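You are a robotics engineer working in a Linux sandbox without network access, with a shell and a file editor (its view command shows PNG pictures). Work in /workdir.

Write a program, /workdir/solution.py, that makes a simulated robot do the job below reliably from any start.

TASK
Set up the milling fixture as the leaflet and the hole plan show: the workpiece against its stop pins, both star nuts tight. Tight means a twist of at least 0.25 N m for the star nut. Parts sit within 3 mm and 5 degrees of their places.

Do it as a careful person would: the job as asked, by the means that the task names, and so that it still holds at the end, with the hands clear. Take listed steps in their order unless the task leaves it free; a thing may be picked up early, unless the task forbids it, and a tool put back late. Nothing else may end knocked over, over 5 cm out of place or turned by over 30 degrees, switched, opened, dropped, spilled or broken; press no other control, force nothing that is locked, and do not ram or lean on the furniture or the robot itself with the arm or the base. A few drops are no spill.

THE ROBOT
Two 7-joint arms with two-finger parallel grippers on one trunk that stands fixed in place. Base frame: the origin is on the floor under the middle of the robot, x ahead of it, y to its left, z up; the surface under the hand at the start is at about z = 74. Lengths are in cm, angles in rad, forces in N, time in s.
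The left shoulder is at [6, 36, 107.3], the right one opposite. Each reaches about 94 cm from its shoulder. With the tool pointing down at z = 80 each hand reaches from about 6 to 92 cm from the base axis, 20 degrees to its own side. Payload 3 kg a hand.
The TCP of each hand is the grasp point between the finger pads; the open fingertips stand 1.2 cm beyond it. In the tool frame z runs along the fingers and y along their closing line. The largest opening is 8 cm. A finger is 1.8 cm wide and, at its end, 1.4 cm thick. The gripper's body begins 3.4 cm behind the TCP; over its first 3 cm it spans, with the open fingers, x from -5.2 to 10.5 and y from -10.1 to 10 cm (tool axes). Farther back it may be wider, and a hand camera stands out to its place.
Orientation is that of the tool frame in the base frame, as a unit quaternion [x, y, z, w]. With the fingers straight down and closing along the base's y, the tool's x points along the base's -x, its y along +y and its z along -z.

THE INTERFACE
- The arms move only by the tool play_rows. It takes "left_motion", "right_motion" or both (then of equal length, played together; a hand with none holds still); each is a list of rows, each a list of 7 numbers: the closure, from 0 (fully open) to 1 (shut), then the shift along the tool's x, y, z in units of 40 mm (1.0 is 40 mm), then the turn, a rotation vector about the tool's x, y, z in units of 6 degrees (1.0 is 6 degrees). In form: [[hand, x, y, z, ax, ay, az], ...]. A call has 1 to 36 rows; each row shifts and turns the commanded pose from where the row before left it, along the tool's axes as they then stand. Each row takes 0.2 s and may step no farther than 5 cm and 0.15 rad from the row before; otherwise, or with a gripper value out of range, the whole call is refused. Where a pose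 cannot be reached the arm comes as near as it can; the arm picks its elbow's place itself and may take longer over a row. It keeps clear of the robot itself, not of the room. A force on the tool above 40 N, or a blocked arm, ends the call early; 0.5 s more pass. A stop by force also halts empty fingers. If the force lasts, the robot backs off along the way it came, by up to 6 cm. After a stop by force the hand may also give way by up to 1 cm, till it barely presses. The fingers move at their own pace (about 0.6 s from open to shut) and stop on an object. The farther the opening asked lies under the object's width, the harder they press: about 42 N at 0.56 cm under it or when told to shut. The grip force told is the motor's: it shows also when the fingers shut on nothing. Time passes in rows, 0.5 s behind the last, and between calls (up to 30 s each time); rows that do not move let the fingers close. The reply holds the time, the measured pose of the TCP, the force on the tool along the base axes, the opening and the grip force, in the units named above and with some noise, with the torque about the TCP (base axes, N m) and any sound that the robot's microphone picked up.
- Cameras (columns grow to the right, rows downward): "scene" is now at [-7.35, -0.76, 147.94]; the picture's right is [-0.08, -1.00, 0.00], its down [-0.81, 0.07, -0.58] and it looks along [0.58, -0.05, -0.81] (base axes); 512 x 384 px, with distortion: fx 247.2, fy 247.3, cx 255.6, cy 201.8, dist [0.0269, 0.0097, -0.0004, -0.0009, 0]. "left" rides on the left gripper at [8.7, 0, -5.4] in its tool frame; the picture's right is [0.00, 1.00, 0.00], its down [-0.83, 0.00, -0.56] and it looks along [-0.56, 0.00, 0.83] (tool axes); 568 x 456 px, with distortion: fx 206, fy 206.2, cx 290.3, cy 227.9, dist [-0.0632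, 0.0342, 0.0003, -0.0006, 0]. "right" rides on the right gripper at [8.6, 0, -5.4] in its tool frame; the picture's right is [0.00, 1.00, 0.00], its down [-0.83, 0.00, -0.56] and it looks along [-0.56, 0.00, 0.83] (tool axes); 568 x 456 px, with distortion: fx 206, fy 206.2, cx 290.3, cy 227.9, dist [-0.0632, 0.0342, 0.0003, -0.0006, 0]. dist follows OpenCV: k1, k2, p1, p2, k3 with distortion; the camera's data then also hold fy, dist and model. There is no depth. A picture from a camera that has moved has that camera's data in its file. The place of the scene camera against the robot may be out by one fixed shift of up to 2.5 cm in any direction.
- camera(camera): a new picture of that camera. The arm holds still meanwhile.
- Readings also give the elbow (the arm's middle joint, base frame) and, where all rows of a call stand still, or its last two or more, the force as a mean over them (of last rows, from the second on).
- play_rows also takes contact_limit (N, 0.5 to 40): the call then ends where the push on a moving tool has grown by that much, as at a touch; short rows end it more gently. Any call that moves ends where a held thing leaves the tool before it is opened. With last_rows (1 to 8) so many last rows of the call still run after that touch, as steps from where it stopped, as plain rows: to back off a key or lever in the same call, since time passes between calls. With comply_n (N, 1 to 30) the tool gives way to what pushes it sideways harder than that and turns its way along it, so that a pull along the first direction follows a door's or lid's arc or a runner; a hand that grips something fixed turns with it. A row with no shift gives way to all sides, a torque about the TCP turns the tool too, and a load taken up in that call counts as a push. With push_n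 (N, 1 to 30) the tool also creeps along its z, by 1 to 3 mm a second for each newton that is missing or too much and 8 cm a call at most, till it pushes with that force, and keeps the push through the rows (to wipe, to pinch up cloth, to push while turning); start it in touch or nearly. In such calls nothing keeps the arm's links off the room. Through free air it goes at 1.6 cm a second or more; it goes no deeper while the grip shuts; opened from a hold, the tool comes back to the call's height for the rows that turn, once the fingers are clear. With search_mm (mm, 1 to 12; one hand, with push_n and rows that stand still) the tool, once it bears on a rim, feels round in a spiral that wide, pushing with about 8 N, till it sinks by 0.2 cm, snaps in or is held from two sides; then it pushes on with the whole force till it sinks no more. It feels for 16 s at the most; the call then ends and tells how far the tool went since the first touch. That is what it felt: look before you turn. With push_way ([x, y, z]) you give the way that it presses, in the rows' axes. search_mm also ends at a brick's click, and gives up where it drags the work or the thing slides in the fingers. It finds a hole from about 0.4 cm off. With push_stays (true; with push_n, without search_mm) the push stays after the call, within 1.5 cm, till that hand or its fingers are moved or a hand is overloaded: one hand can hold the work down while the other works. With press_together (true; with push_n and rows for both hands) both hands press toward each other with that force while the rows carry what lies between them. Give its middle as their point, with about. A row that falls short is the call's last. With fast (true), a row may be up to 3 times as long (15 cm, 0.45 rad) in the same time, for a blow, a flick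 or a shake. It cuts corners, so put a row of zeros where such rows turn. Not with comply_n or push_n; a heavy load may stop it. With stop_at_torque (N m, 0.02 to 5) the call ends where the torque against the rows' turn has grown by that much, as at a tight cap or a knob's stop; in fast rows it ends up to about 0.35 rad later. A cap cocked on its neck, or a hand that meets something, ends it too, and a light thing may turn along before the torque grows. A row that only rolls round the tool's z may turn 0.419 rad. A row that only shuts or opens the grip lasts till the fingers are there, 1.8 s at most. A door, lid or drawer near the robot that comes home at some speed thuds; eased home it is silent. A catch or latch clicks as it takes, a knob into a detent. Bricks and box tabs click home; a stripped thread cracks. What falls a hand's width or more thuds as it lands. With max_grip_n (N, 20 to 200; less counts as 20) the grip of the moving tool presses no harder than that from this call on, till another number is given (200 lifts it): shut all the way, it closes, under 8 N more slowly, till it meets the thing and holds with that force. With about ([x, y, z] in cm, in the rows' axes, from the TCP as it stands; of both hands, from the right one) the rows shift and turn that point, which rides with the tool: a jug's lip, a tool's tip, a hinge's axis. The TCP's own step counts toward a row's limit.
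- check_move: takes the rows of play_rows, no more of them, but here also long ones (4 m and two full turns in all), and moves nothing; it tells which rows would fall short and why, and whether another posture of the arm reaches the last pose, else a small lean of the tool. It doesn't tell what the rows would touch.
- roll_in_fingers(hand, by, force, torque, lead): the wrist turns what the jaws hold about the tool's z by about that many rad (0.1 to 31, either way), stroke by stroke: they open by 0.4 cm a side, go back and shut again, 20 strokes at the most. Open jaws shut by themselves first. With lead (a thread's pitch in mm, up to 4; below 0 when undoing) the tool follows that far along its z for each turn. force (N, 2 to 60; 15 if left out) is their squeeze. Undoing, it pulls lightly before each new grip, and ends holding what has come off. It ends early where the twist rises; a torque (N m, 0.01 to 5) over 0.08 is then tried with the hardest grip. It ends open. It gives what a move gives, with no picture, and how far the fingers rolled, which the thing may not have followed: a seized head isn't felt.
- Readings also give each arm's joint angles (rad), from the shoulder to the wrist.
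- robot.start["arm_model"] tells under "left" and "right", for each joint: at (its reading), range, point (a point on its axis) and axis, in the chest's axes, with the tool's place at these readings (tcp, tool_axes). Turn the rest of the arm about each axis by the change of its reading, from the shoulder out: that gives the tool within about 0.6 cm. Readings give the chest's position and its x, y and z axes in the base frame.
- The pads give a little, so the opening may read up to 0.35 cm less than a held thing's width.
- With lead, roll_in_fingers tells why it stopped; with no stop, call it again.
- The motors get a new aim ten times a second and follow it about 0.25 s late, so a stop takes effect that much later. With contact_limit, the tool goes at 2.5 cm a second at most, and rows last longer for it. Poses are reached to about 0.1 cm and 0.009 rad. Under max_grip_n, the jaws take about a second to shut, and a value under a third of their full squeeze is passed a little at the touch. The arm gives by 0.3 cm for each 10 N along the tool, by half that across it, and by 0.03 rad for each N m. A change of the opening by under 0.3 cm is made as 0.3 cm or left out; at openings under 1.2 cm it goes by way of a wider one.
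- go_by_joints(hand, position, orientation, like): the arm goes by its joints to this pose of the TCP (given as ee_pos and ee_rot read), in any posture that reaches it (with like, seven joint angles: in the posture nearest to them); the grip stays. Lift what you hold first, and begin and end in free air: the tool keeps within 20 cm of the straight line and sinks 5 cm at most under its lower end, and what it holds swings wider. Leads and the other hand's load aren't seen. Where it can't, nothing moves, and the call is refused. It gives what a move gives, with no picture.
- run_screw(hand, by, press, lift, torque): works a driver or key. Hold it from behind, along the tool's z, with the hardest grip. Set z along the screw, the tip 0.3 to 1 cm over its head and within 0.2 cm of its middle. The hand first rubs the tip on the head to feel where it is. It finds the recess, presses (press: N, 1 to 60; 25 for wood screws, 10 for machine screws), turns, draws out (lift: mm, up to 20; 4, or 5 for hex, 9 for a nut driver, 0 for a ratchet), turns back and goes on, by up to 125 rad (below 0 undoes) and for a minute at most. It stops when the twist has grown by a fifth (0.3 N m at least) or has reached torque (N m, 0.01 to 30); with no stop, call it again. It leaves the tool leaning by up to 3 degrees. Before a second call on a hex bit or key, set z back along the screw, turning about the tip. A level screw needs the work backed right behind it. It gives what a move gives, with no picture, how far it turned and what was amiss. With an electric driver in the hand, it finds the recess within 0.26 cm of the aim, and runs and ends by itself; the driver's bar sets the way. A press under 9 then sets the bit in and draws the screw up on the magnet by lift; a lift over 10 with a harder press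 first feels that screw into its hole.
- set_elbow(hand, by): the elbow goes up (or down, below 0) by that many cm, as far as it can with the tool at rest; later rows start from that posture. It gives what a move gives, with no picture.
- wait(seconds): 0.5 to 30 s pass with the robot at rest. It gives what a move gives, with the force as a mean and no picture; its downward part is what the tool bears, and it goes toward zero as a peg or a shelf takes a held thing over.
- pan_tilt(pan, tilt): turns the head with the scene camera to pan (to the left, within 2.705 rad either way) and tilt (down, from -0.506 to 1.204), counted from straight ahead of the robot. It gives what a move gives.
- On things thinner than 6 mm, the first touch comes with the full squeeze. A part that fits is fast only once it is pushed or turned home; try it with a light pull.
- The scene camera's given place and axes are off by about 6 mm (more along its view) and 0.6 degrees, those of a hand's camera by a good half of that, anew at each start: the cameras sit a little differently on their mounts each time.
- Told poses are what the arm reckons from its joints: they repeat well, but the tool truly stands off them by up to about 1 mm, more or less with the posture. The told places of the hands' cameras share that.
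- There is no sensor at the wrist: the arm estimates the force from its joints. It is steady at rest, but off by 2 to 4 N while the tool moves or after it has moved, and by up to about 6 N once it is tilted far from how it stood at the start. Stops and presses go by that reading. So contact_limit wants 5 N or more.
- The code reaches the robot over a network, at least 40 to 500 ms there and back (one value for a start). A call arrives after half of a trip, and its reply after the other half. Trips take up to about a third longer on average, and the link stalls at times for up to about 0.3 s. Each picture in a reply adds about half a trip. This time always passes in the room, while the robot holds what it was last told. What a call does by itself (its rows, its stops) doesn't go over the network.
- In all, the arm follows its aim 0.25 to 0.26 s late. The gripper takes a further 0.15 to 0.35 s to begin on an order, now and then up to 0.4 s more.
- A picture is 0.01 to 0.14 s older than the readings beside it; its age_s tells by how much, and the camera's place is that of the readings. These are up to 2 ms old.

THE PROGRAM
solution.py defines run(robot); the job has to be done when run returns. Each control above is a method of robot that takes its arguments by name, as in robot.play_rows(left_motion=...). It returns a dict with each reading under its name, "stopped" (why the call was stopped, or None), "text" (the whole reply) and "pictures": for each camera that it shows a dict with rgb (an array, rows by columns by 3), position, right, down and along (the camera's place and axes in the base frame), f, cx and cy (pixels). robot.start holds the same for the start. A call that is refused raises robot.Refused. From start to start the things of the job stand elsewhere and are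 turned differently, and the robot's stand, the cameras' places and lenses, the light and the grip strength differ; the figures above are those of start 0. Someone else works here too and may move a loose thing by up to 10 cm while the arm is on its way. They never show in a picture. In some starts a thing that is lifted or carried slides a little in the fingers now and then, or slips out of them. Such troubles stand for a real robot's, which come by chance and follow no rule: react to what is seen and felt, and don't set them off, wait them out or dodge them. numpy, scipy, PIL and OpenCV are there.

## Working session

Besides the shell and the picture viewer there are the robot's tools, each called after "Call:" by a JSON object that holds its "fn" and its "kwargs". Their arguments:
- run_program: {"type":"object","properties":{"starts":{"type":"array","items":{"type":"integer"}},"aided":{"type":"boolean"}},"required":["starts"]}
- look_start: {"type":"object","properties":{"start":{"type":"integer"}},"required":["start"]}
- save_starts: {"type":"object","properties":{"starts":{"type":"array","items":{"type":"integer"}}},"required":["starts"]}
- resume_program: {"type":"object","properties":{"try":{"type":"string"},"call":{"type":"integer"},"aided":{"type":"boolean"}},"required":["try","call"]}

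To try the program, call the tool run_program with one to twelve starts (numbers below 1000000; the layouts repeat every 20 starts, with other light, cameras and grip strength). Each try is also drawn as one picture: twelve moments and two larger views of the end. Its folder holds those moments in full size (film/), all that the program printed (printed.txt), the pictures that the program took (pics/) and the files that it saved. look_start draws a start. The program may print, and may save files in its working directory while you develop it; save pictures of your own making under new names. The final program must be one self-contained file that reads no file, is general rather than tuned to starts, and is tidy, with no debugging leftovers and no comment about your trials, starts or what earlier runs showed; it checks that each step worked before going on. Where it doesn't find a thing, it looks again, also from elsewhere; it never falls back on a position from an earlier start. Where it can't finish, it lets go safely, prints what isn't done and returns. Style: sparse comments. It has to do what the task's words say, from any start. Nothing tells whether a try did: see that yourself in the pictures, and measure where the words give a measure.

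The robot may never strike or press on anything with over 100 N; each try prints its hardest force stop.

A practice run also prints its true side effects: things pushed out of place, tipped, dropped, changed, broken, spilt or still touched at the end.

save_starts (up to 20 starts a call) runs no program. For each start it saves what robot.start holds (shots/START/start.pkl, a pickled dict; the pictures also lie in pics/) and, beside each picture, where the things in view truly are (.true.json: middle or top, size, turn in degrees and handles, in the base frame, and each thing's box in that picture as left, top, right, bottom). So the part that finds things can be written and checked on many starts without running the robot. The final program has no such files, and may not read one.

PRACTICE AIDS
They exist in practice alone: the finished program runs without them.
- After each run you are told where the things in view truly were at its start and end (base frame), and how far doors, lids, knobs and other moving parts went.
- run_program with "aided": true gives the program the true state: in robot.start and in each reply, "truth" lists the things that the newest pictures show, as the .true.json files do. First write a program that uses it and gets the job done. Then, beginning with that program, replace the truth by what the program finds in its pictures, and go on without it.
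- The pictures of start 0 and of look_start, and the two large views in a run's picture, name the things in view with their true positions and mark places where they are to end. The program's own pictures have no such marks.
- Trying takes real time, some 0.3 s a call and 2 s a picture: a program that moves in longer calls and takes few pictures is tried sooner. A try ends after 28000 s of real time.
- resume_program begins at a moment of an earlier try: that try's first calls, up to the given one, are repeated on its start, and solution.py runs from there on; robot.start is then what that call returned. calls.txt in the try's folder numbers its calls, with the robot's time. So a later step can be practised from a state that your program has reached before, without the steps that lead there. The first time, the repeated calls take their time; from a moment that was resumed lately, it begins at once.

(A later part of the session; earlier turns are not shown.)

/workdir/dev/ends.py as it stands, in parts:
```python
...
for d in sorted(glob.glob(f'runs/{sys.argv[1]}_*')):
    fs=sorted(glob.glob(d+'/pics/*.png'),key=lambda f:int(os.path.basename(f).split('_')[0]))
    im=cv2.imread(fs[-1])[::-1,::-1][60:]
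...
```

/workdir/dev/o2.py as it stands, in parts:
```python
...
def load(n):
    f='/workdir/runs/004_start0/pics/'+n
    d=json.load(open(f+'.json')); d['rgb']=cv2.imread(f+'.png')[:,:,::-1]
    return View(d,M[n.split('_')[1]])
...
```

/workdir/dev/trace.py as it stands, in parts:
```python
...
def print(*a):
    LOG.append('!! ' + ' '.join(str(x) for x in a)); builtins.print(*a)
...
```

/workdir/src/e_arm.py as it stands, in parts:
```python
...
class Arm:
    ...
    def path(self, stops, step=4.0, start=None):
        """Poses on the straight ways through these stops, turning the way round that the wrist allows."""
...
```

View /workdir/v/a.png

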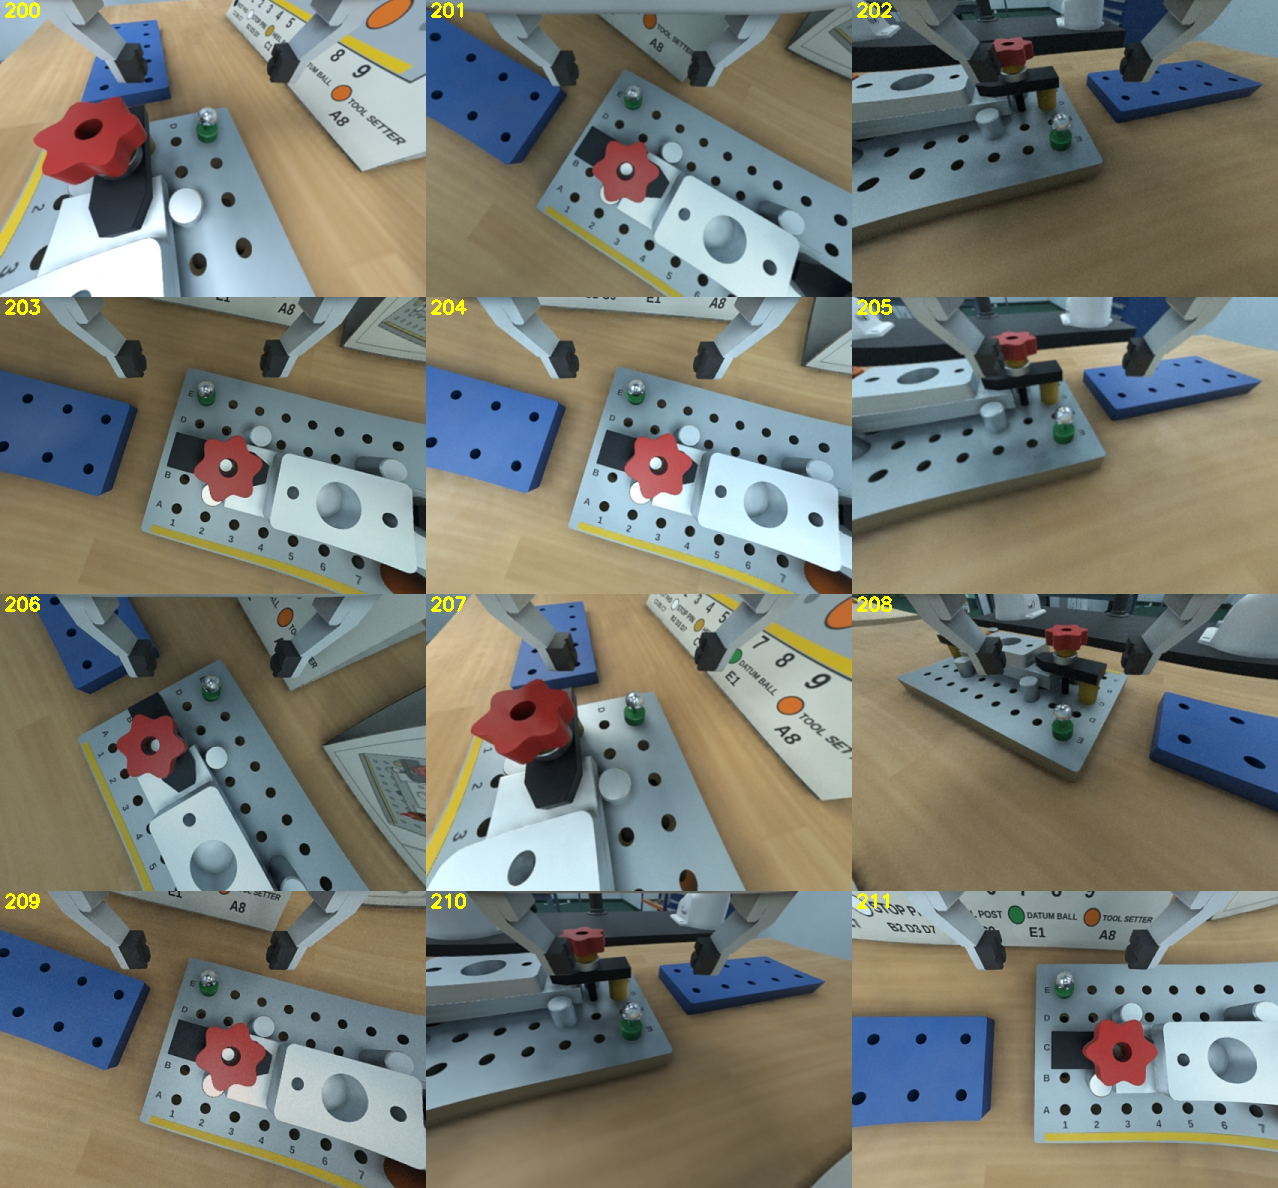

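Call:
{"fn": "run_program", "kwargs": {"starts": [212,213,214,215,216,217,218,219,234,228,223,221]}}

```text
start 212: the program ran to its end; ended at 1002 s after 472 calls; force stops 1, the hardest at 40 N; side effects: none; picture: runs/031_start212/film.png
truly, at the start (base frame, cm): rest pad middle [64.3, 23.4, 75.3], turned -113.0 degrees; rest pad middle [43.4, 37.7, 75.3], turned 86.0 degrees; rest pad middle [62.8, 19.3, 75.3], turned 43.0 degrees; stop pin middle [41.6, 31.0, 75.9], turned 172.0 degrees; stop pin middle [57.4, 30.1, 76.4], turned 174.0 degrees; stop pin middle [55.2, 19.8, 75.9], turned 138.0 degrees; heel post middle [41.1, 9.9, 76.3], turned -108.0 degrees; heel post middle [43.8, 42.3, 76.3], turned 123.0 degrees; datum ball middle [67.1, 44.0, 76.5], turned -159.0 degrees; tool setter middle [64.5, 37.1, 76.7], turned 25.0 degrees; aluminium workpiece middle [41.2, -37.9, 75.7], turned 83.0 degrees; strap clamp middle [40.5, -13.4, 74.6], turned 61.0 degrees; thick washer middle [66.9, -35.2, 74.4], turned -96.0 degrees; strap clamp middle [54.2, -26.7, 74.6], turned 115.0 degrees; thick washer middle [39.1, -5.3, 74.4], turned -95.0 degrees; star nut middle [53.0, -45.9, 75.1], turned 133.0 degrees
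truly, at the end (base frame, cm): rest pad middle [52.5, 0.0, 76.0], turned -128.0 degrees; rest pad middle [55.5, -6.0, 76.0], turned -139.0 degrees; stop pin middle [58.5, 6.0, 76.6], turned 155.0 degrees; stop pin middle [52.5, 9.0, 76.6], turned 135.0 degrees; stop pin middle [58.6, -6.0, 76.6], turned 12.0 degrees; heel post middle [55.5, 12.0, 77.0], turned -108.0 degrees; heel post middle [55.5, -12.0, 77.0], turned 48.0 degrees; datum ball middle [61.5, 12.0, 77.2], turned 51.0 degrees; tool setter middle [49.5, -9.0, 77.4], turned -125.0 degrees; aluminium workpiece middle [54.7, 0.0, 79.1], turned 90.0 degrees; strap clamp middle [55.4, 9.2, 79.8], turned 90.0 degrees; thick washer middle [55.6, -9.0, 80.8], turned -95.0 degrees; strap clamp middle [55.6, -9.3, 79.8], turned -90.0 degrees; thick washer middle [55.6, 9.0, 80.8], turned -94.0 degrees; star nut middle [55.5, 9.0, 82.3], turned 165.0 degrees; star nut middle [55.5, -9.0, 82.3], turned 111.0 degrees
the stop pin slipped out; trying again

start 213: the program ran to its end; ended at 1015 s after 437 calls; force stops 0; side effects: none; picture: runs/031_start213/film.png
truly, at the start (base frame, cm): rest pad middle [58.2, 24.9, 75.3], turned -3.0 degrees; rest pad middle [32.5, 50.6, 75.3], turned -99.0 degrees; rest pad middle [32.1, 3.9, 75.3], turned 109.0 degrees; stop pin middle [36.0, 39.4, 75.9], turned 36.0 degrees; stop pin middle [37.8, 21.9, 75.9], turned -3.0 degrees; stop pin middle [60.0, 36.1, 75.9], turned 178.0 degrees; heel post middle [57.1, 45.3, 76.3], turned 47.0 degrees; heel post middle [38.7, 48.4, 76.3], turned 84.0 degrees; datum ball middle [52.3, 52.2, 76.5], turned -39.0 degrees; tool setter middle [60.9, 29.3, 76.7], turned 140.0 degrees; aluminium workpiece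 middle [34.8, -20.0, 75.7], turned -91.0 degrees; strap clamp middle [54.1, -19.0, 74.6], turned -1.0 degrees; thick washer middle [35.1, -5.2, 74.4], turned -76.0 degrees; strap clamp middle [43.9, -23.3, 74.6], turned 166.0 degrees; thick washer middle [40.2, -31.7, 74.4], turned -149.0 degrees; star nut middle [53.5, -31.7, 75.1], turned 84.0 degrees
truly, at the end (base frame, cm): rest pad middle [50.5, -1.0, 76.0], turned 21.0 degrees; stop pin middle [53.5, -1.0, 76.6], turned 9.0 degrees; stop pin middle [53.5, 11.0, 76.6], turned 87.0 degrees; stop pin middle [47.5, 14.0, 76.6], turned -63.0 degrees; heel post middle [50.5, 17.0, 77.0], turned 47.0 degrees; heel post middle [50.5, -7.0, 77.0], turned 84.0 degrees; datum ball middle [56.5, 17.0, 77.2], turned 66.0 degrees; tool setter middle [44.5, -4.0, 77.4], turned -10.0 degrees; aluminium workpiece middle [49.7, 5.1, 79.1], turned -90.0 degrees; strap clamp middle [50.5, 14.3, 79.8], turned 90.0 degrees; strap clamp middle [50.5, -4.3, 79.8], turned -90.0 degrees; thick washer middle [50.4, -3.9, 80.8], turned -150.0 degrees; star nut middle [50.5, 14.0, 82.3], turned 116.0 degrees; star nut middle [50.5, -4.0, 82.3], turned -64.0 degrees; pin stand middle [48.5, 37.0, 75.0], turned -90.0 degrees
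the stop pin is not seen in its place; trying again

start 214: the program ran to its end; ended at 1446 s after 649 calls; force stops 0; side effects: none; picture: runs/031_start214/film.png
truly, at the start (base frame, cm): rest pad middle [77.6, 12.8, 75.3], turned 175.0 degrees; rest pad middle [79.6, 35.8, 75.3], turned -95.0 degrees; rest pad middle [56.7, -9.7, 75.3], turned -97.0 degrees; stop pin middle [65.7, 21.8, 76.4], turned -90.0 degrees; stop pin middle [65.7, 12.2, 76.4], turned -90.0 degrees; stop pin middle [76.0, 19.1, 75.9], turned 108.0 degrees; heel post middle [53.0, 28.3, 76.3], turned -60.0 degrees; heel post middle [53.5, 11.4, 76.3], turned 82.0 degrees; datum ball middle [76.4, 6.4, 76.5], turned -21.0 degrees; tool setter middle [57.4, 22.0, 76.7], turned 161.0 degrees; aluminium workpiece middle [62.4, -50.1, 75.7], turned -97.0 degrees; strap clamp middle [61.4, -37.7, 74.6], turned -4.0 degrees; thick washer middle [55.2, -55.2, 74.4], turned 129.0 degrees; strap clamp middle [80.4, -57.2, 74.6], turned 80.0 degrees; thick washer middle [80.0, -46.8, 74.4], turned 22.0 degrees; star nut middle [72.9, -48.0, 75.1], turned -11.0 degrees
truly, at the end (base frame, cm): rest pad middle [67.5, -14.9, 76.0], turned -155.0 degrees; stop pin middle [67.4, -5.9, 76.7], turned -153.0 degrees; heel post middle [70.5, -27.0, 77.0], turned -60.0 degrees; heel post middle [70.5, -3.0, 77.0], turned 82.0 degrees; datum ball middle [76.4, -2.9, 77.2], turned 144.0 degrees; tool setter middle [64.5, -24.0, 77.4], turned 162.0 degrees; aluminium workpiece middle [69.7, -14.9, 79.1], turned -90.0 degrees; strap clamp middle [70.4, -5.6, 79.8], turned 90.0 degrees; thick washer middle [70.5, -6.0, 80.8], turned 130.0 degrees; strap clamp middle [70.5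, -24.3, 79.8], turned -90.0 degrees; star nut middle [70.5, -6.0, 82.3], turned 77.0 degrees; star nut middle [70.5, -24.0, 82.3], turned 78.0 degrees
the stop pin is not where it was; trying again
the hand met something on its way; trying again
the hand met something on its way; trying again
the star nut did not get tight; trying again
the star nut has slid in the fingers; trying again

start 215: the program ran to its end; ended at 1163 s after 491 calls; force stops 0; side effects: none; picture: runs/031_start215/film.png
truly, at the start (base frame, cm): rest pad middle [43.8, 16.8, 75.3], turned -23.0 degrees; rest pad middle [43.7, 27.5, 75.3], turned 111.0 degrees; rest pad middle [36.4, 28.1, 75.3], turned -50.0 degrees; stop pin middle [35.9, 32.1, 75.9], turned 88.0 degrees; stop pin middle [50.7, 27.2, 76.4], turned -90.0 degrees; stop pin middle [62.5, 34.8, 75.9], turned -131.0 degrees; heel post middle [36.8, 12.4, 76.3], turned -55.0 degrees; heel post middle [66.0, 25.3, 76.3], turned 63.0 degrees; datum ball middle [42.2, 32.9, 76.5], turned -11.0 degrees; tool setter middle [61.0, 23.3, 76.7], turned 103.0 degrees; aluminium workpiece middle [40.2, -31.4, 75.7], turned -90.0 degrees; strap clamp middle [51.6, -37.5, 74.6], turned 0.0 degrees; thick washer middle [67.8, -33.0, 74.4], turned -62.0 degrees; strap clamp middle [50.5, -47.8, 74.6], turned 111.0 degrees; thick washer middle [52.0, -22.5, 74.4], turned 113.0 degrees; star nut middle [64.2, -24.0, 75.1], turned 9.0 degrees
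truly, at the end (base frame, cm): rest pad middle [52.4, 0.0, 76.0], turned 111.0 degrees; rest pad middle [55.4, -6.0, 76.0], turned 85.0 degrees; stop pin middle [58.5, -6.0, 76.7], turned 117.0 degrees; stop pin middle [58.5, 6.0, 76.6], turned -106.0 degrees; stop pin middle [52.5, 9.0, 76.7], turned -172.0 degrees; heel post middle [55.4, 12.0, 77.0], turned -55.0 degrees; heel post middle [55.5, -12.0, 77.0], turned -27.0 degrees; datum ball middle [61.5, 12.0, 77.2], turned -11.0 degrees; tool setter middle [49.5, -9.0, 77.4], turned -47.0 degrees; aluminium workpiece middle [54.6, 0.1, 79.1], turned -90.0 degrees; strap clamp middle [55.4, 9.3, 79.8], turned 90.0 degrees; thick washer middle [55.4, 9.0, 80.8], turned -62.0 degrees; strap clamp middle [55.4, -9.3, 79.8], turned -89.0 degrees; thick washer middle [55.4, -9.0, 80.8], turned 112.0 degrees; star nut middle [55.5, -9.0, 82.3], turned 46.0 degrees; star nut middle [55.5, 9.0, 82.3], turned 125.0 degrees
the star nut is not where it was; trying again

start 216: the program ran to its end; ended at 965 s after 413 calls; force stops 0; side effects: none; picture: runs/031_start216/film.png
truly, at the start (base frame, cm): rest pad middle [40.1, 11.1, 75.3], turned -71.0 degrees; rest pad middle [36.4, 15.0, 75.3], turned 130.0 degrees; rest pad middle [42.6, -19.1, 75.3], turned -113.0 degrees; stop pin middle [42.0, 22.8, 75.9], turned 65.0 degrees; stop pin middle [44.3, 14.1, 75.9], turned 98.0 degrees; stop pin middle [65.2, 26.8, 75.9], turned -87.0 degrees; heel post middle [61.3, 17.2, 76.3], turned -90.0 degrees; heel post middle [64.6, 11.3, 76.3], turned -101.0 degrees; datum ball middle [62.1, 22.2, 76.5], turned -144.0 degrees; tool setter middle [41.7, -1.8, 76.7], turned -84.0 degrees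; aluminium workpiece middle [44.3, -38.5, 75.7], turned 147.0 degrees; strap clamp middle [50.0, -52.2, 74.6], turned 180.0 degrees; thick washer middle [39.1, -7.1, 74.4], turned -143.0 degrees; strap clamp middle [71.5, -62.1, 74.6], turned -33.0 degrees; thick washer middle [65.8, -29.2, 74.4], turned -134.0 degrees; star nut middle [61.9, -45.0, 75.1], turned -130.0 degrees
truly, at the end (base frame, cm): rest pad middle [52.5, -10.0, 76.0], turned -11.0 degrees; rest pad middle [55.5, -16.0, 76.0], turned -53.0 degrees; stop pin middle [58.5, -4.0, 76.6], turned 63.0 degrees; stop pin middle [52.5, -1.0, 76.6], turned -129.0 degrees; stop pin middle [58.5, -16.0, 76.7], turned -87.0 degrees; heel post middle [55.5, -22.0, 77.0], turned -91.0 degrees; heel post middle [55.5, 2.0, 77.0], turned -146.0 degrees; datum ball middle [61.5, 2.0, 77.2], turned 21.0 degrees; tool setter middle [49.5, -19.0, 77.4], turned 66.0 degrees; aluminium workpiece middle [54.7, -9.9, 79.1], turned -90.0 degrees; strap clamp middle [55.5, -19.3, 79.8], turned -90.0 degrees; thick washer middle [55.5, -19.0, 80.8], turned -144.0 degrees; strap clamp middle [55.4, -0.7, 79.8], turned 90.0 degrees; thick washer middle [55.5, -1.1, 80.8], turned -134.0 degrees; star nut middle [55.5, -1.0, 82.3], turned -108.0 degrees; star nut middle [55.5, -19.0, 82.3], turned -86.0 degrees

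start 217: the program ran to its end; ended at 915 s after 427 calls; force stops 1, the hardest at 40 N; side effects: none; picture: runs/031_start217/film.png
truly, at the start (base frame, cm): rest pad middle [66.3, 45.8, 75.3], turned 95.0 degrees; rest pad middle [65.7, 21.7, 75.3], turned -77.0 degrees; rest pad middle [43.2, 27.7, 75.3], turned 152.0 degrees; stop pin middle [45.2, 43.3, 75.9], turned -83.0 degrees; stop pin middle [45.3, 36.6, 75.9], turned -11.0 degrees; stop pin middle [66.8, 28.6, 75.9], turned -23.0 degrees; heel post middle [38.2, 8.3, 76.3], turned -160.0 degrees; heel post middle [37.1, 13.1, 76.3], turned 66.0 degrees; datum ball middle [43.3, 12.6, 76.5], turned 102.0 degrees; tool setter middle [37.8, 32.2, 76.7], turned 51.0 degrees; aluminium workpiece middle [41.4, -31.6, 75.7], turned -111.0 degrees; strap clamp middle [40.8, -7.6, 74.6], turned -37.0 degrees; thick washer middle [60.4, -44.9, 74.4], turned -85.0 degrees; strap clamp middle [60.3, -22.7, 74.6], turned 84.0 degrees; thick washer middle [59.4, -40.5, 74.4], turned -82.0 degrees; star nut middle [52.8, -28.8, 75.1], turned -30.0 degrees
truly, at the end (base frame, cm): rest pad middle [52.5, 0.0, 76.0], turned 95.0 degrees; rest pad middle [55.5, -6.0, 76.0], turned 118.0 degrees; stop pin middle [58.5, 6.0, 76.6], turned -82.0 degrees; stop pin middle [58.5, -6.0, 76.6], turned 19.0 degrees; stop pin middle [52.5, 9.0, 76.6], turned -53.0 degrees; heel post middle [55.5, 12.0, 77.0], turned -161.0 degrees; heel post middle [55.5, -12.0, 77.0], turned 22.0 degrees; datum ball middle [61.5, 12.0, 77.2], turned 102.0 degrees; tool setter middle [49.5, -9.0, 77.4], turned -99.0 degrees; aluminium workpiece middle [54.7, 0.1, 79.1], turned -90.0 degrees; strap clamp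 middle [55.5, -9.2, 79.8], turned -90.0 degrees; thick washer middle [55.4, 9.1, 80.8], turned -86.0 degrees; strap clamp middle [55.5, 9.4, 79.8], turned 90.0 degrees; thick washer middle [55.6, -8.9, 80.8], turned -80.0 degrees; star nut middle [55.5, 9.0, 82.3], turned 0.0 degrees; star nut middle [55.5, -9.0, 82.3], turned -135.0 degrees

start 218: the program ran to its end; ended at 1048 s after 490 calls; force stops 0; side effects: none; picture: runs/031_start218/film.png
truly, at the start (base frame, cm): rest pad middle [50.1, 38.8, 75.3], turned -134.0 degrees; rest pad middle [66.5, 19.1, 75.3], turned -134.0 degrees; rest pad middle [44.6, 10.1, 75.3], turned -12.0 degrees; stop pin middle [45.2, 33.4, 75.9], turned 21.0 degrees; stop pin middle [49.0, 22.9, 75.9], turned -134.0 degrees; stop pin middle [67.4, 29.3, 75.9], turned -93.0 degrees; heel post middle [45.4, 5.6, 76.3], turned 161.0 degrees; heel post middle [42.6, -1.1, 76.3], turned -126.0 degrees; datum ball middle [72.5, 20.4, 76.5], turned -176.0 degrees; tool setter middle [45.1, 18.1, 76.7], turned -107.0 degrees; aluminium workpiece middle [53.9, -35.4, 75.7], turned -92.0 degrees; strap clamp middle [73.4, -20.0, 74.6], turned 93.0 degrees; thick washer middle [66.2, -40.6, 74.4], turned -73.0 degrees; strap clamp middle [64.8, -29.5, 74.6], turned 104.0 degrees; thick washer middle [46.1, -32.3, 74.4], turned -100.0 degrees; star nut middle [74.0, -37.4, 75.1], turned 122.0 degrees
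truly, at the end (base frame, cm): rest pad middle [57.5, -5.0, 76.0], turned -13.0 degrees; stop pin middle [63.5, 1.0, 76.6], turned 9.0 degrees; stop pin middle [63.5, -11.0, 76.7], turned -135.0 degrees; stop pin middle [57.5, 4.1, 76.6], turned -95.0 degrees; heel post middle [60.5, -17.0, 77.0], turned 161.0 degrees; heel post middle [60.5, 7.0, 77.0], turned -125.0 degrees; datum ball middle [66.5, 7.1, 77.2], turned -12.0 degrees; tool setter middle [54.5, -14.0, 77.4], turned -17.0 degrees; aluminium workpiece middle [59.7, -4.9, 79.1], turned -90.0 degrees; strap clamp middle [60.5, -14.3, 79.8], turned -89.0 degrees; thick washer middle [60.4, 4.0, 80.8], turned -74.0 degrees; strap clamp middle [60.4, 4.4, 79.8], turned 90.0 degrees; thick washer middle [60.4, -14.0, 80.8], turned -101.0 degrees; star nut middle [60.5, -14.0, 82.3], turned 150.0 degrees; star nut middle [60.5, 4.0, 82.3], turned 121.0 degrees
the strap clamp slipped out; trying again
the star nut slipped out; trying again

start 219: the program ran to its end; ended at 1599 s after 769 calls; force stops 0; side effects: none; picture: runs/031_start219/film.png
truly, at the start (base frame, cm): rest pad middle [33.3, -7.6, 75.3], turned -71.0 degrees; rest pad middle [27.4, -7.8, 75.3], turned 44.0 degrees; rest pad middle [30.3, 1.7, 75.3], turned 53.0 degrees; stop pin middle [37.3, 34.2, 75.9], turned -179.0 degrees; stop pin middle [41.1, 10.5, 76.4], turned -96.0 degrees; stop pin middle [55.3, 23.5, 75.9], turned -21.0 degrees; heel post middle [34.7, 16.2, 76.3], turned -148.0 degrees; heel post middle [48.5, 31.4, 76.3], turned 24.0 degrees; datum ball middle [32.0, 25.5, 76.5], turned -99.0 degrees; tool setter middle [25.8, -21.4, 76.7], turned 46.0 degrees; aluminium workpiece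 middle [33.7, -51.6, 75.7], turned 87.0 degrees; strap clamp middle [56.0, -54.6, 74.6], turned 18.0 degrees; thick washer middle [58.6, -15.7, 74.4], turned 23.0 degrees; strap clamp middle [25.3, -53.3, 74.6], turned 68.0 degrees; thick washer middle [32.3, -24.9, 74.4], turned 84.0 degrees; star nut middle [44.6, -51.7, 75.1], turned 80.0 degrees
truly, at the end (base frame, cm): rest pad middle [42.5, -15.0, 76.0], turned -116.0 degrees; rest pad middle [45.5, -21.0, 76.0], turned 150.0 degrees; stop pin middle [42.5, -6.0, 76.7], turned -45.0 degrees; stop pin middle [48.5, -21.0, 76.7], turned 171.0 degrees; stop pin middle [48.5, -9.0, 76.6], turned 33.0 degrees; heel post middle [45.5, -3.0, 77.0], turned -148.0 degrees; heel post middle [45.5, -27.0, 77.0], turned 39.0 degrees; datum ball middle [51.5, -3.0, 77.2], turned -129.0 degrees; tool setter middle [39.5, -24.0, 77.4], turned -148.0 degrees; aluminium workpiece middle [44.7, -14.9, 79.1], turned -90.0 degrees; strap clamp middle [45.4, -5.7, 79.8], turned 89.0 degrees; thick washer middle [45.5, -6.1, 80.8], turned 23.0 degrees; strap clamp middle [45.5, -24.4, 79.8], turned -91.0 degrees; thick washer middle [45.5, -24.0, 80.8], turned 84.0 degrees; star nut middle [45.5, -24.0, 82.3], turned 70.0 degrees; star nut middle [45.5, -6.0, 82.3], turned 12.0 degrees
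the stop pin slipped out; trying again
the stop pin slipped out; trying again
the fingers missed the stop pin; trying again
the stop pin is not where it was; trying again
the fingers missed the stop pin; trying again
the fingers missed the stop pin; trying again
the strap clamp slipped out; trying again
the strap clamp slipped out; trying again
the star nut has slid in the fingers; trying again
the datum ball is not where it was; trying again

start 234: the program ran to its end; ended at 1810 s after 809 calls; force stops 0; side effects: none; picture: runs/031_start234/film.png
truly, at the start (base frame, cm): rest pad middle [77.6, 12.8, 75.3], turned 175.0 degrees; rest pad middle [79.7, 35.8, 75.3], turned -95.0 degrees; rest pad middle [56.7, -9.7, 75.3], turned -97.0 degrees; stop pin middle [65.7, 21.8, 76.4], turned -90.0 degrees; stop pin middle [65.7, 12.2, 76.4], turned -90.0 degrees; stop pin middle [76.0, 19.1, 75.9], turned 108.0 degrees; heel post middle [53.0, 28.3, 76.3], turned -60.0 degrees; heel post middle [53.5, 11.4, 76.3], turned 82.0 degrees; datum ball middle [76.4, 6.4, 76.5], turned -21.0 degrees; tool setter middle [57.4, 22.0, 76.7], turned 161.0 degrees; aluminium workpiece middle [62.4, -50.1, 75.7], turned -97.0 degrees; strap clamp middle [61.4, -37.7, 74.6], turned -4.0 degrees; thick washer middle [55.2, -55.2, 74.4], turned 129.0 degrees; strap clamp middle [80.4, -57.3, 74.6], turned 80.0 degrees; thick washer middle [80.0, -46.8, 74.4], turned 22.0 degrees; star nut middle [72.9, -48.1, 75.1], turned -11.0 degrees
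truly, at the end (base frame, cm): rest pad middle [67.5, -15.0, 76.0], turned -155.0 degrees; stop pin middle [67.5, -6.0, 76.7], turned -153.0 degrees; heel post middle [70.5, -27.0, 77.0], turned -60.0 degrees; heel post middle [70.5, -3.0, 77.0], turned 81.0 degrees; datum ball middle [76.5, -3.0, 77.2], turned -162.0 degrees; tool setter middle [64.5, -24.0, 77.4], turned 161.0 degrees; aluminium workpiece middle [69.7, -14.9, 79.1], turned -90.0 degrees; strap clamp middle [70.4, -24.2, 79.8], turned -90.0 degrees; thick washer middle [70.6, -6.0, 80.8], turned 133.0 degrees; strap clamp middle [70.5, -5.8, 79.8], turned 90.0 degrees; star nut middle [70.5, -6.0, 82.3], turned 5.0 degrees; star nut middle [70.5, -24.0, 82.3], turned 70.0 degrees
the stop pin slipped out; trying again
the stop pin is not where it was; trying again
the fingers missed the stop pin; trying again
the fingers missed the stop pin; trying again
the fingers missed the stop pin; trying again
the fingers missed the stop pin; trying again
the fingers missed the stop pin; trying again
the strap clamp slipped out; trying again
the strap clamp slipped out; trying again
the strap clamp is not where it was; trying again
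the fingers missed the datum ball; trying again
the datum ball slipped out; trying again

start 228: the program ran to its end; ended at 1211 s after 546 calls; force stops 0; side effects: none; picture: runs/031_start228/film.png
truly, at the start (base frame, cm): rest pad middle [52.7, 39.9, 75.3], turned -24.0 degrees; rest pad middle [62.7, 15.8, 75.3], turned -64.0 degrees; rest pad middle [30.2, 15.3, 75.3], turned -11.0 degrees; stop pin middle [27.8, 37.3, 75.9], turned 170.0 degrees; stop pin middle [28.2, 22.3, 75.9], turned 174.0 degrees; stop pin middle [52.7, 32.7, 75.0], turned 90.0 degrees; heel post middle [28.0, 27.6, 76.3], turned 59.0 degrees; heel post middle [55.9, 24.4, 76.3], turned -177.0 degrees; datum ball middle [56.6, 30.4, 76.5], turned -88.0 degrees; tool setter middle [57.3, 35.9, 76.7], turned 139.0 degrees; aluminium workpiece middle [30.7, -32.5, 75.7], turned -119.0 degrees; strap clamp middle [43.8, -20.4, 74.6], turned -139.0 degrees; thick washer middle [31.7, -20.6, 74.4], turned 14.0 degrees; strap clamp middle [45.9, -55.0, 74.6], turned -106.0 degrees; thick washer middle [27.3, -4.9, 74.4], turned 138.0 degrees; star nut middle [57.8, -36.8, 75.1], turned 96.0 degrees
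truly, at the end (base frame, cm): rest pad middle [45.5, -6.0, 76.0], turned 161.0 degrees; stop pin middle [48.5, 6.0, 76.6], turned 153.0 degrees; stop pin middle [42.4, 9.0, 76.7], turned 45.0 degrees; stop pin middle [48.5, -6.0, 76.6], turned 45.0 degrees; heel post middle [45.5, -12.0, 77.0], turned 14.0 degrees; heel post middle [45.5, 12.0, 77.0], turned 48.0 degrees; datum ball middle [51.5, 12.0, 77.2], turned 147.0 degrees; tool setter middle [39.5, -9.0, 77.4], turned -87.0 degrees; aluminium workpiece middle [44.7, 0.1, 79.1], turned -90.0 degrees; strap clamp middle [45.4, -9.2, 79.8], turned -90.0 degrees; thick washer middle [45.5, -9.0, 80.8], turned 15.0 degrees; strap clamp middle [45.4, 9.3, 79.8], turned 90.0 degrees; thick washer middle [45.5, 9.0, 80.8], turned 137.0 degrees; star nut middle [45.5, -9.0, 82.3], turned 124.0 degrees; star nut middle [45.5, 9.0, 82.3], turned 7.0 degrees; pin stand middle [43.5, 32.0, 75.0], turned -90.0 degrees
the stop pin is not seen in its place; trying again
the star nut has slid in the fingers; trying again
the datum ball slipped out; trying again

start 223: the program ran to its end; ended at 1188 s after 473 calls; force stops 0; side effects: none; picture: runs/031_start223/film.png
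truly, at the start (base frame, cm): rest pad middle [64.4, 34.4, 75.3], turned 13.0 degrees; rest pad middle [37.3, 15.8, 75.3], turned 56.0 degrees; rest pad middle [38.6, 29.5, 75.3], turned 147.0 degrees; stop pin middle [61.7, 40.1, 75.9], turned 27.0 degrees; stop pin middle [50.7, 27.2, 76.4], turned -90.0 degrees; stop pin middle [67.7, 20.3, 75.9], turned 24.0 degrees; heel post middle [37.2, 42.4, 76.3], turned -15.0 degrees; heel post middle [37.0, 10.9, 76.3], turned 110.0 degrees; datum ball middle [45.0, 35.1, 76.5], turned -92.0 degrees; tool setter middle [63.5, 21.1, 75.3], turned -90.0 degrees; aluminium workpiece middle [44.9, -27.6, 75.7], turned 122.0 degrees; strap clamp middle [66.9, -23.8, 74.6], turned -87.0 degrees; thick washer middle [41.2, 5.2, 74.4], turned 143.0 degrees; strap clamp middle [58.4, -40.2, 74.6], turned -69.0 degrees; thick washer middle [51.9, -40.4, 74.4], turned -68.0 degrees; star nut middle [55.8, -23.7, 75.1], turned -144.0 degrees
truly, at the end (base frame, cm): rest pad middle [52.5, 0.0, 76.0], turned 13.0 degrees; rest pad middle [55.5, -6.0, 76.0], turned 41.0 degrees; stop pin middle [52.5, 9.1, 76.7], turned 27.0 degrees; stop pin middle [58.5, 6.0, 76.6], turned -104.0 degrees; stop pin middle [58.5, -6.0, 76.7], turned 55.0 degrees; heel post middle [55.5, -12.0, 77.0], turned -90.0 degrees; datum ball middle [61.5, 12.0, 77.2], turned -62.0 degrees; tool setter middle [49.5, -9.0, 77.4], turned -180.0 degrees; aluminium workpiece middle [54.7, 0.1, 79.1], turned -90.0 degrees; strap clamp middle [55.6, -9.3, 79.8], turned -90.0 degrees; thick washer middle [55.5, -8.9, 80.8], turned 143.0 degrees; strap clamp middle [55.5, 9.3, 79.8], turned 89.0 degrees; star nut middle [55.5, 9.0, 82.3], turned -122.0 degrees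; star nut middle [55.5, -9.0, 82.3], turned -153.0 degrees
the strap clamp slipped out; trying again

start 221: the program ran to its end; ended at 926 s after 436 calls; force stops 0; side effects: none; picture: runs/031_start221/film.png
truly, at the start (base frame, cm): rest pad middle [30.8, 24.7, 75.3], turned -5.0 degrees; rest pad middle [30.4, -7.7, 75.3], turned 69.0 degrees; rest pad middle [32.4, 17.2, 75.3], turned 108.0 degrees; stop pin middle [40.7, 36.3, 75.9], turned -9.0 degrees; stop pin middle [37.6, 15.1, 76.4], turned 54.0 degrees; stop pin middle [46.3, 17.0, 76.4], turned -90.0 degrees; heel post middle [50.1, 34.4, 76.3], turned -121.0 degrees; heel post middle [35.3, 10.5, 76.3], turned 98.0 degrees; datum ball middle [25.8, -0.9, 76.5], turned -175.0 degrees; tool setter middle [52.2, 14.9, 76.7], turned -152.0 degrees; aluminium workpiece middle [35.3, -38.1, 75.7], turned -179.0 degrees; strap clamp middle [27.1, -22.6, 74.6], turned 27.0 degrees; thick washer middle [51.6, -38.3, 74.4], turned 69.0 degrees; strap clamp middle [33.3, -58.4, 74.6], turned -81.0 degrees; thick washer middle [29.4, -47.4, 74.4], turned 104.0 degrees; star nut middle [37.7, -45.9, 75.1], turned -8.0 degrees
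truly, at the end (base frame, cm): rest pad middle [42.4, -15.0, 76.0], turned 24.0 degrees; stop pin middle [48.5, -21.0, 76.7], turned 8.0 degrees; stop pin middle [42.5, -6.0, 76.7], turned 135.0 degrees; heel post middle [45.5, -27.0, 77.0], turned 150.0 degrees; heel post middle [45.5, -3.0, 77.0], turned 98.0 degrees; datum ball middle [51.5, -3.0, 77.2], turned 38.0 degrees; tool setter middle [39.5, -24.0, 77.4], turned -47.0 degrees; aluminium workpiece middle [44.7, -14.9, 79.1], turned -90.0 degrees; strap clamp middle [45.4, -24.4, 79.8], turned -90.0 degrees; thick washer middle [45.5, -6.1, 80.8], turned 70.0 degrees; strap clamp middle [45.4, -5.8, 79.8], turned 90.0 degrees; thick washer middle [45.5, -24.1, 80.8], turned 105.0 degrees; star nut middle [45.5, -24.0, 82.3], turned 21.0 degrees; star nut middle [45.5, -6.0, 82.3], turned 118.0 degrees
```

```bash
cd /workdir && for d in runs/031_*; do echo $d $(grep -c roll_in $d/calls.txt); done; awk '/roll_in/{print prev; print; getline; while ($0 ~ /roll_in/) {print; getline}; print; print ""} {prev=$0}' runs/031_start214/calls.txt; ls runs/031_start214/pics | head -6; python3 - <<'E'
import glob,json,os
fs=sorted(glob.glob('/workdir/runs/031_start214/pics/*.json'),key=lambda f:int(os.path.basename(f).split('_')[0]))
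print(len(fs)); print(json.load(open(fs[50])))
E
grep -c camera runs/031_start214/calls.txt
```

```text
runs/031_start212 7
runs/031_start213 6
runs/031_start214 11
runs/031_start215 6
runs/031_start216 6
runs/031_start217 6
runs/031_start218 6
runs/031_start219 6
runs/031_start221 6
runs/031_start223 6
runs/031_start228 6
runs/031_start234 6
450 772.9 s play_rows
451 797.6 s roll_in_fingers
452 799.8 s roll_in_fingers
453 802.0 s roll_in_fingers
454 804.2 s roll_in_fingers
455 806.4 s roll_in_fingers
456 807.7 s play_rows

519 915.5 s play_rows
520 985.9 s roll_in_fingers
521 1053.7 s roll_in_fingers
522 1079.5 s roll_in_fingers
523 1080.6 s play_rows

578 1171.3 s play_rows
579 1241.4 s roll_in_fingers
580 1308.0 s roll_in_fingers
581 1334.7 s roll_in_fingers
582 1336.0 s play_rows

000_left.json
000_left.png
000_right.json
000_right.png
000_scene.json
000_scene.png
190
{'position': [72.02, -3.43, 89.68], 'right': [0.9666, 0.2561, 0.0013], 'down': [0.2531, -0.9559, 0.1494], 'along': [0.0395, -0.1441, -0.9888], 'f': 206.0, 'cx': 290.3, 'cy': 227.9, 'fy': 206.2, 'dist': [-0.0632, 0.0342, 0.0003, -0.0006, 0], 'model': 'radial', 'age_s': 0.12}
187
```

```bash
cd /workdir && grep -B1 -A1 roll_in runs/031_start212/calls.txt; cat > dev/at.py <<'E'
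# at.py RUN t0 t1 [crop]: the program's pictures between two times
import sys,glob,os,json,cv2,numpy as np
d='runs/'+sys.argv[1]; t0,t1=float(sys.argv[2]),float(sys.argv[3])
cams=[l.split() for l in open(d+'/calls.txt') if 'camera' in l]
fs=[f for f in sorted(glob.glob(d+'/pics/*.png'),key=lambda f:int(os.path.basename(f).split('_')[0])) if not os.path.basename(f).startswith('000')]
ims=[]
for c,f in zip(cams,fs):
    if t0<=float(c[1])<=t1:
        im=cv2.imread(f)[::-1,::-1]
        im=cv2.resize(im[70:310,130:430],(256,205)) if len(sys.argv)>4 else cv2.resize(im[60:],(320,223),interpolation=cv2.INTER_AREA)
        cv2.putText(im,f'{c[1]} {os.path.basename(f)[:-4]}',(4,14),0,0.45,(0,255,255),1); ims.append(im)
n=5 if len(sys.argv)>4 else 4
while len(ims)%n: ims.append(ims[0]*0)
cv2.imwrite('v/a.png',np.vstack([np.hstack(ims[i:i+n]) for i in range(0,len(ims),n)]))
E
python3 dev/at.py 031_start214 735 920
```

```text
389 556.5 s play_rows
390 624.4 s roll_in_fingers
391 689.9 s roll_in_fingers
392 715.7 s roll_in_fingers
393 716.8 s play_rows
--
413 740.6 s play_rows
414 745.2 s roll_in_fingers
415 813.5 s roll_in_fingers
416 879.8 s roll_in_fingers
417 918.0 s roll_in_fingers
418 919.2 s play_rows
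```

View /workdir/v/a.png

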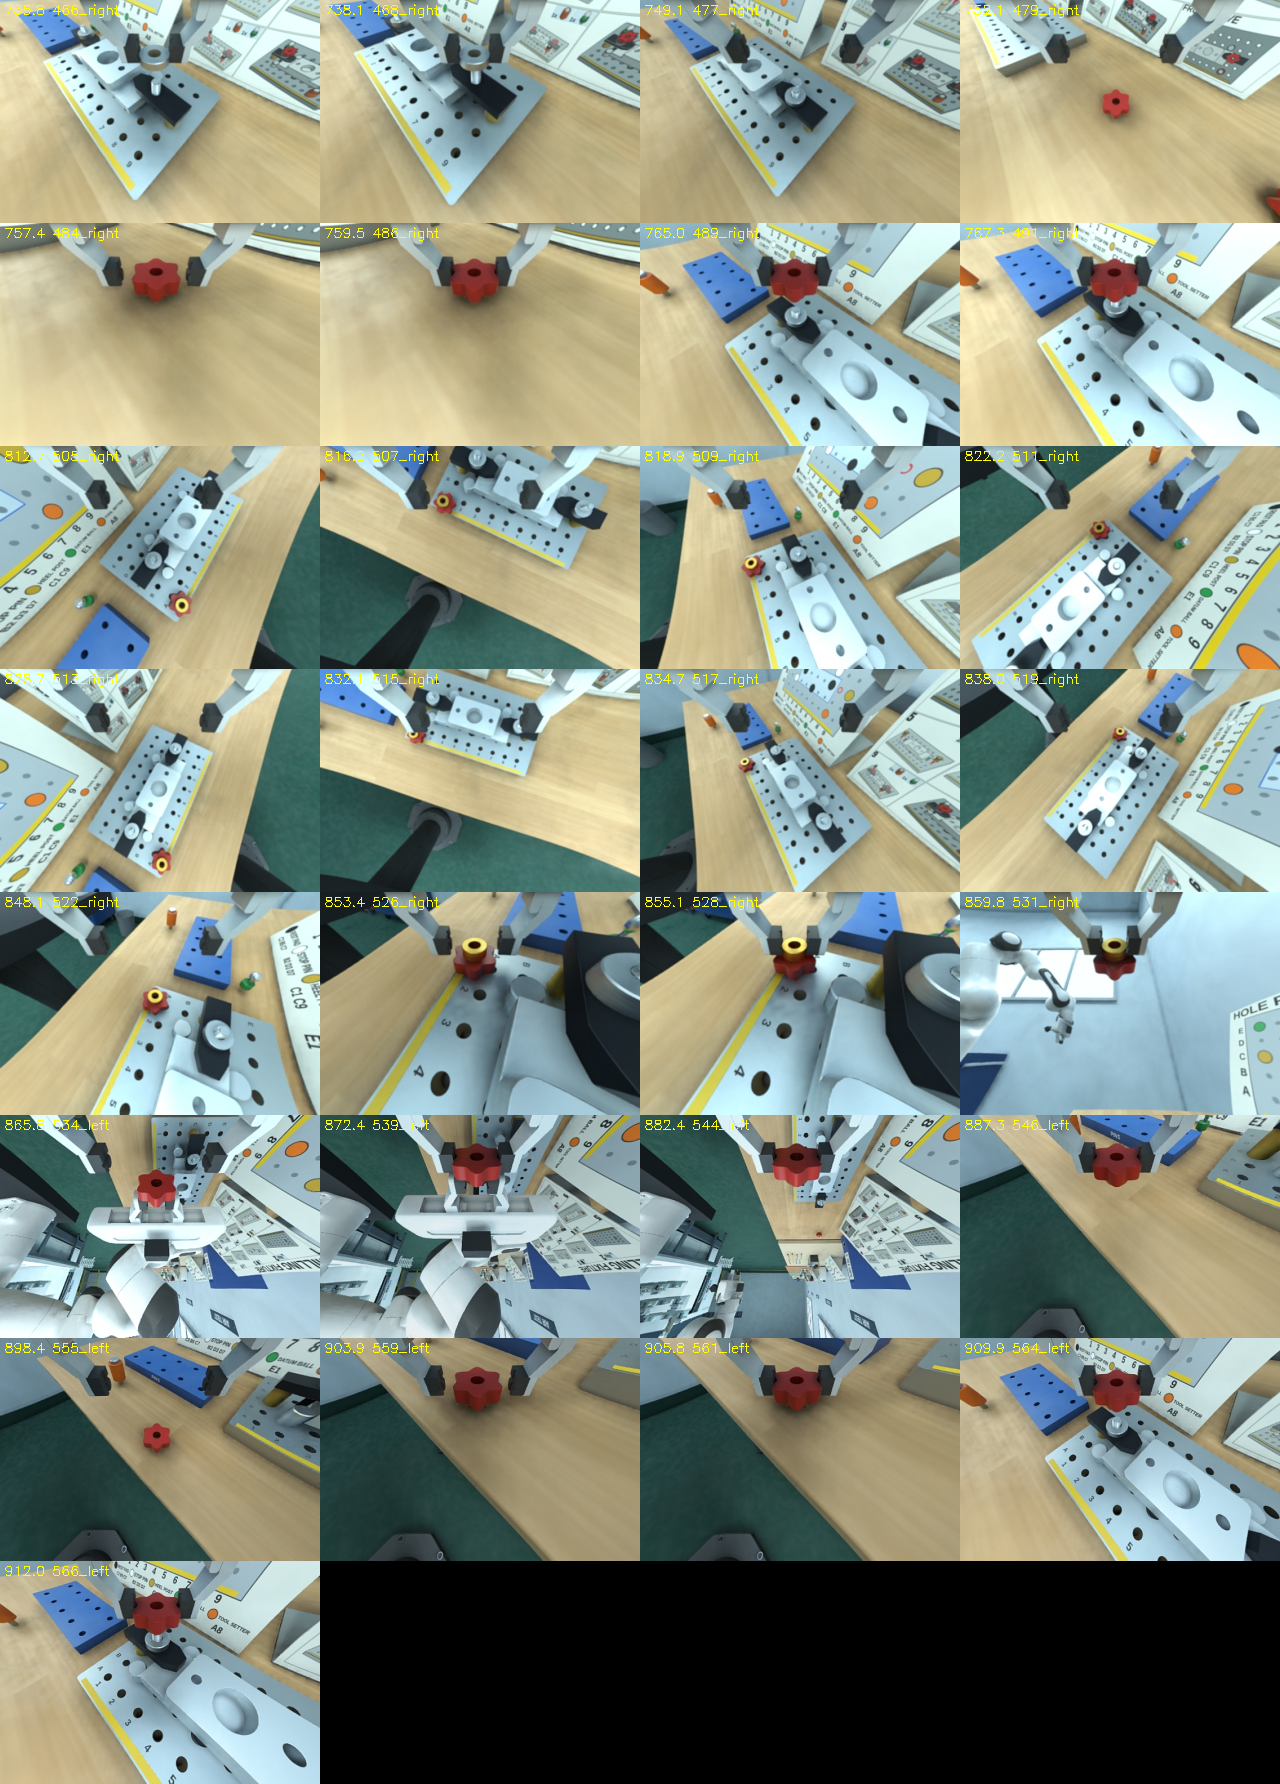

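```bash
cd /workdir && python3 - <<'E'
# times of camera calls, to find the pick cycles
L=[l.split() for l in open('/workdir/runs/031_start234/calls.txt')]
print(' '.join(l[1] for l in L if 'camera' in l[3] and 150<float(l[1])<800))
E
python3 dev/at.py 031_start234 255 440
```

```text
155.8 158.6 165.0 167.2 178.8 192.8 199.6 201.4 207.0 211.0 224.2 229.0 234.6 236.4 241.5 245.5 254.7 262.8 268.1 270.8 288.6 292.1 294.9 298.4 315.2 321.1 322.8 327.2 333.4 341.8 353.1 357.2 360.4 376.2 390.6 396.6 402.6 406.2 409.0 412.4 421.1 426.7 437.5 441.1 443.9 447.4 456.4 462.1 473.1 476.7 479.5 482.9 503.3 506.9 509.7 513.1 521.5 528.5 539.4 543.0 545.8 549.2 558.2 564.3 575.1 578.7 581.5 584.9 593.7 602.6 613.6 617.2 620.0 623.4 644.0 647.6 650.4 653.8 664.7 671.5 673.3 679.2 700.8 706.4 708.4 712.8 715.0 723.5 726.8 733.2 735.7 740.7 744.8 766.8 772.1 778.7 780.7 784.9 788.9
```

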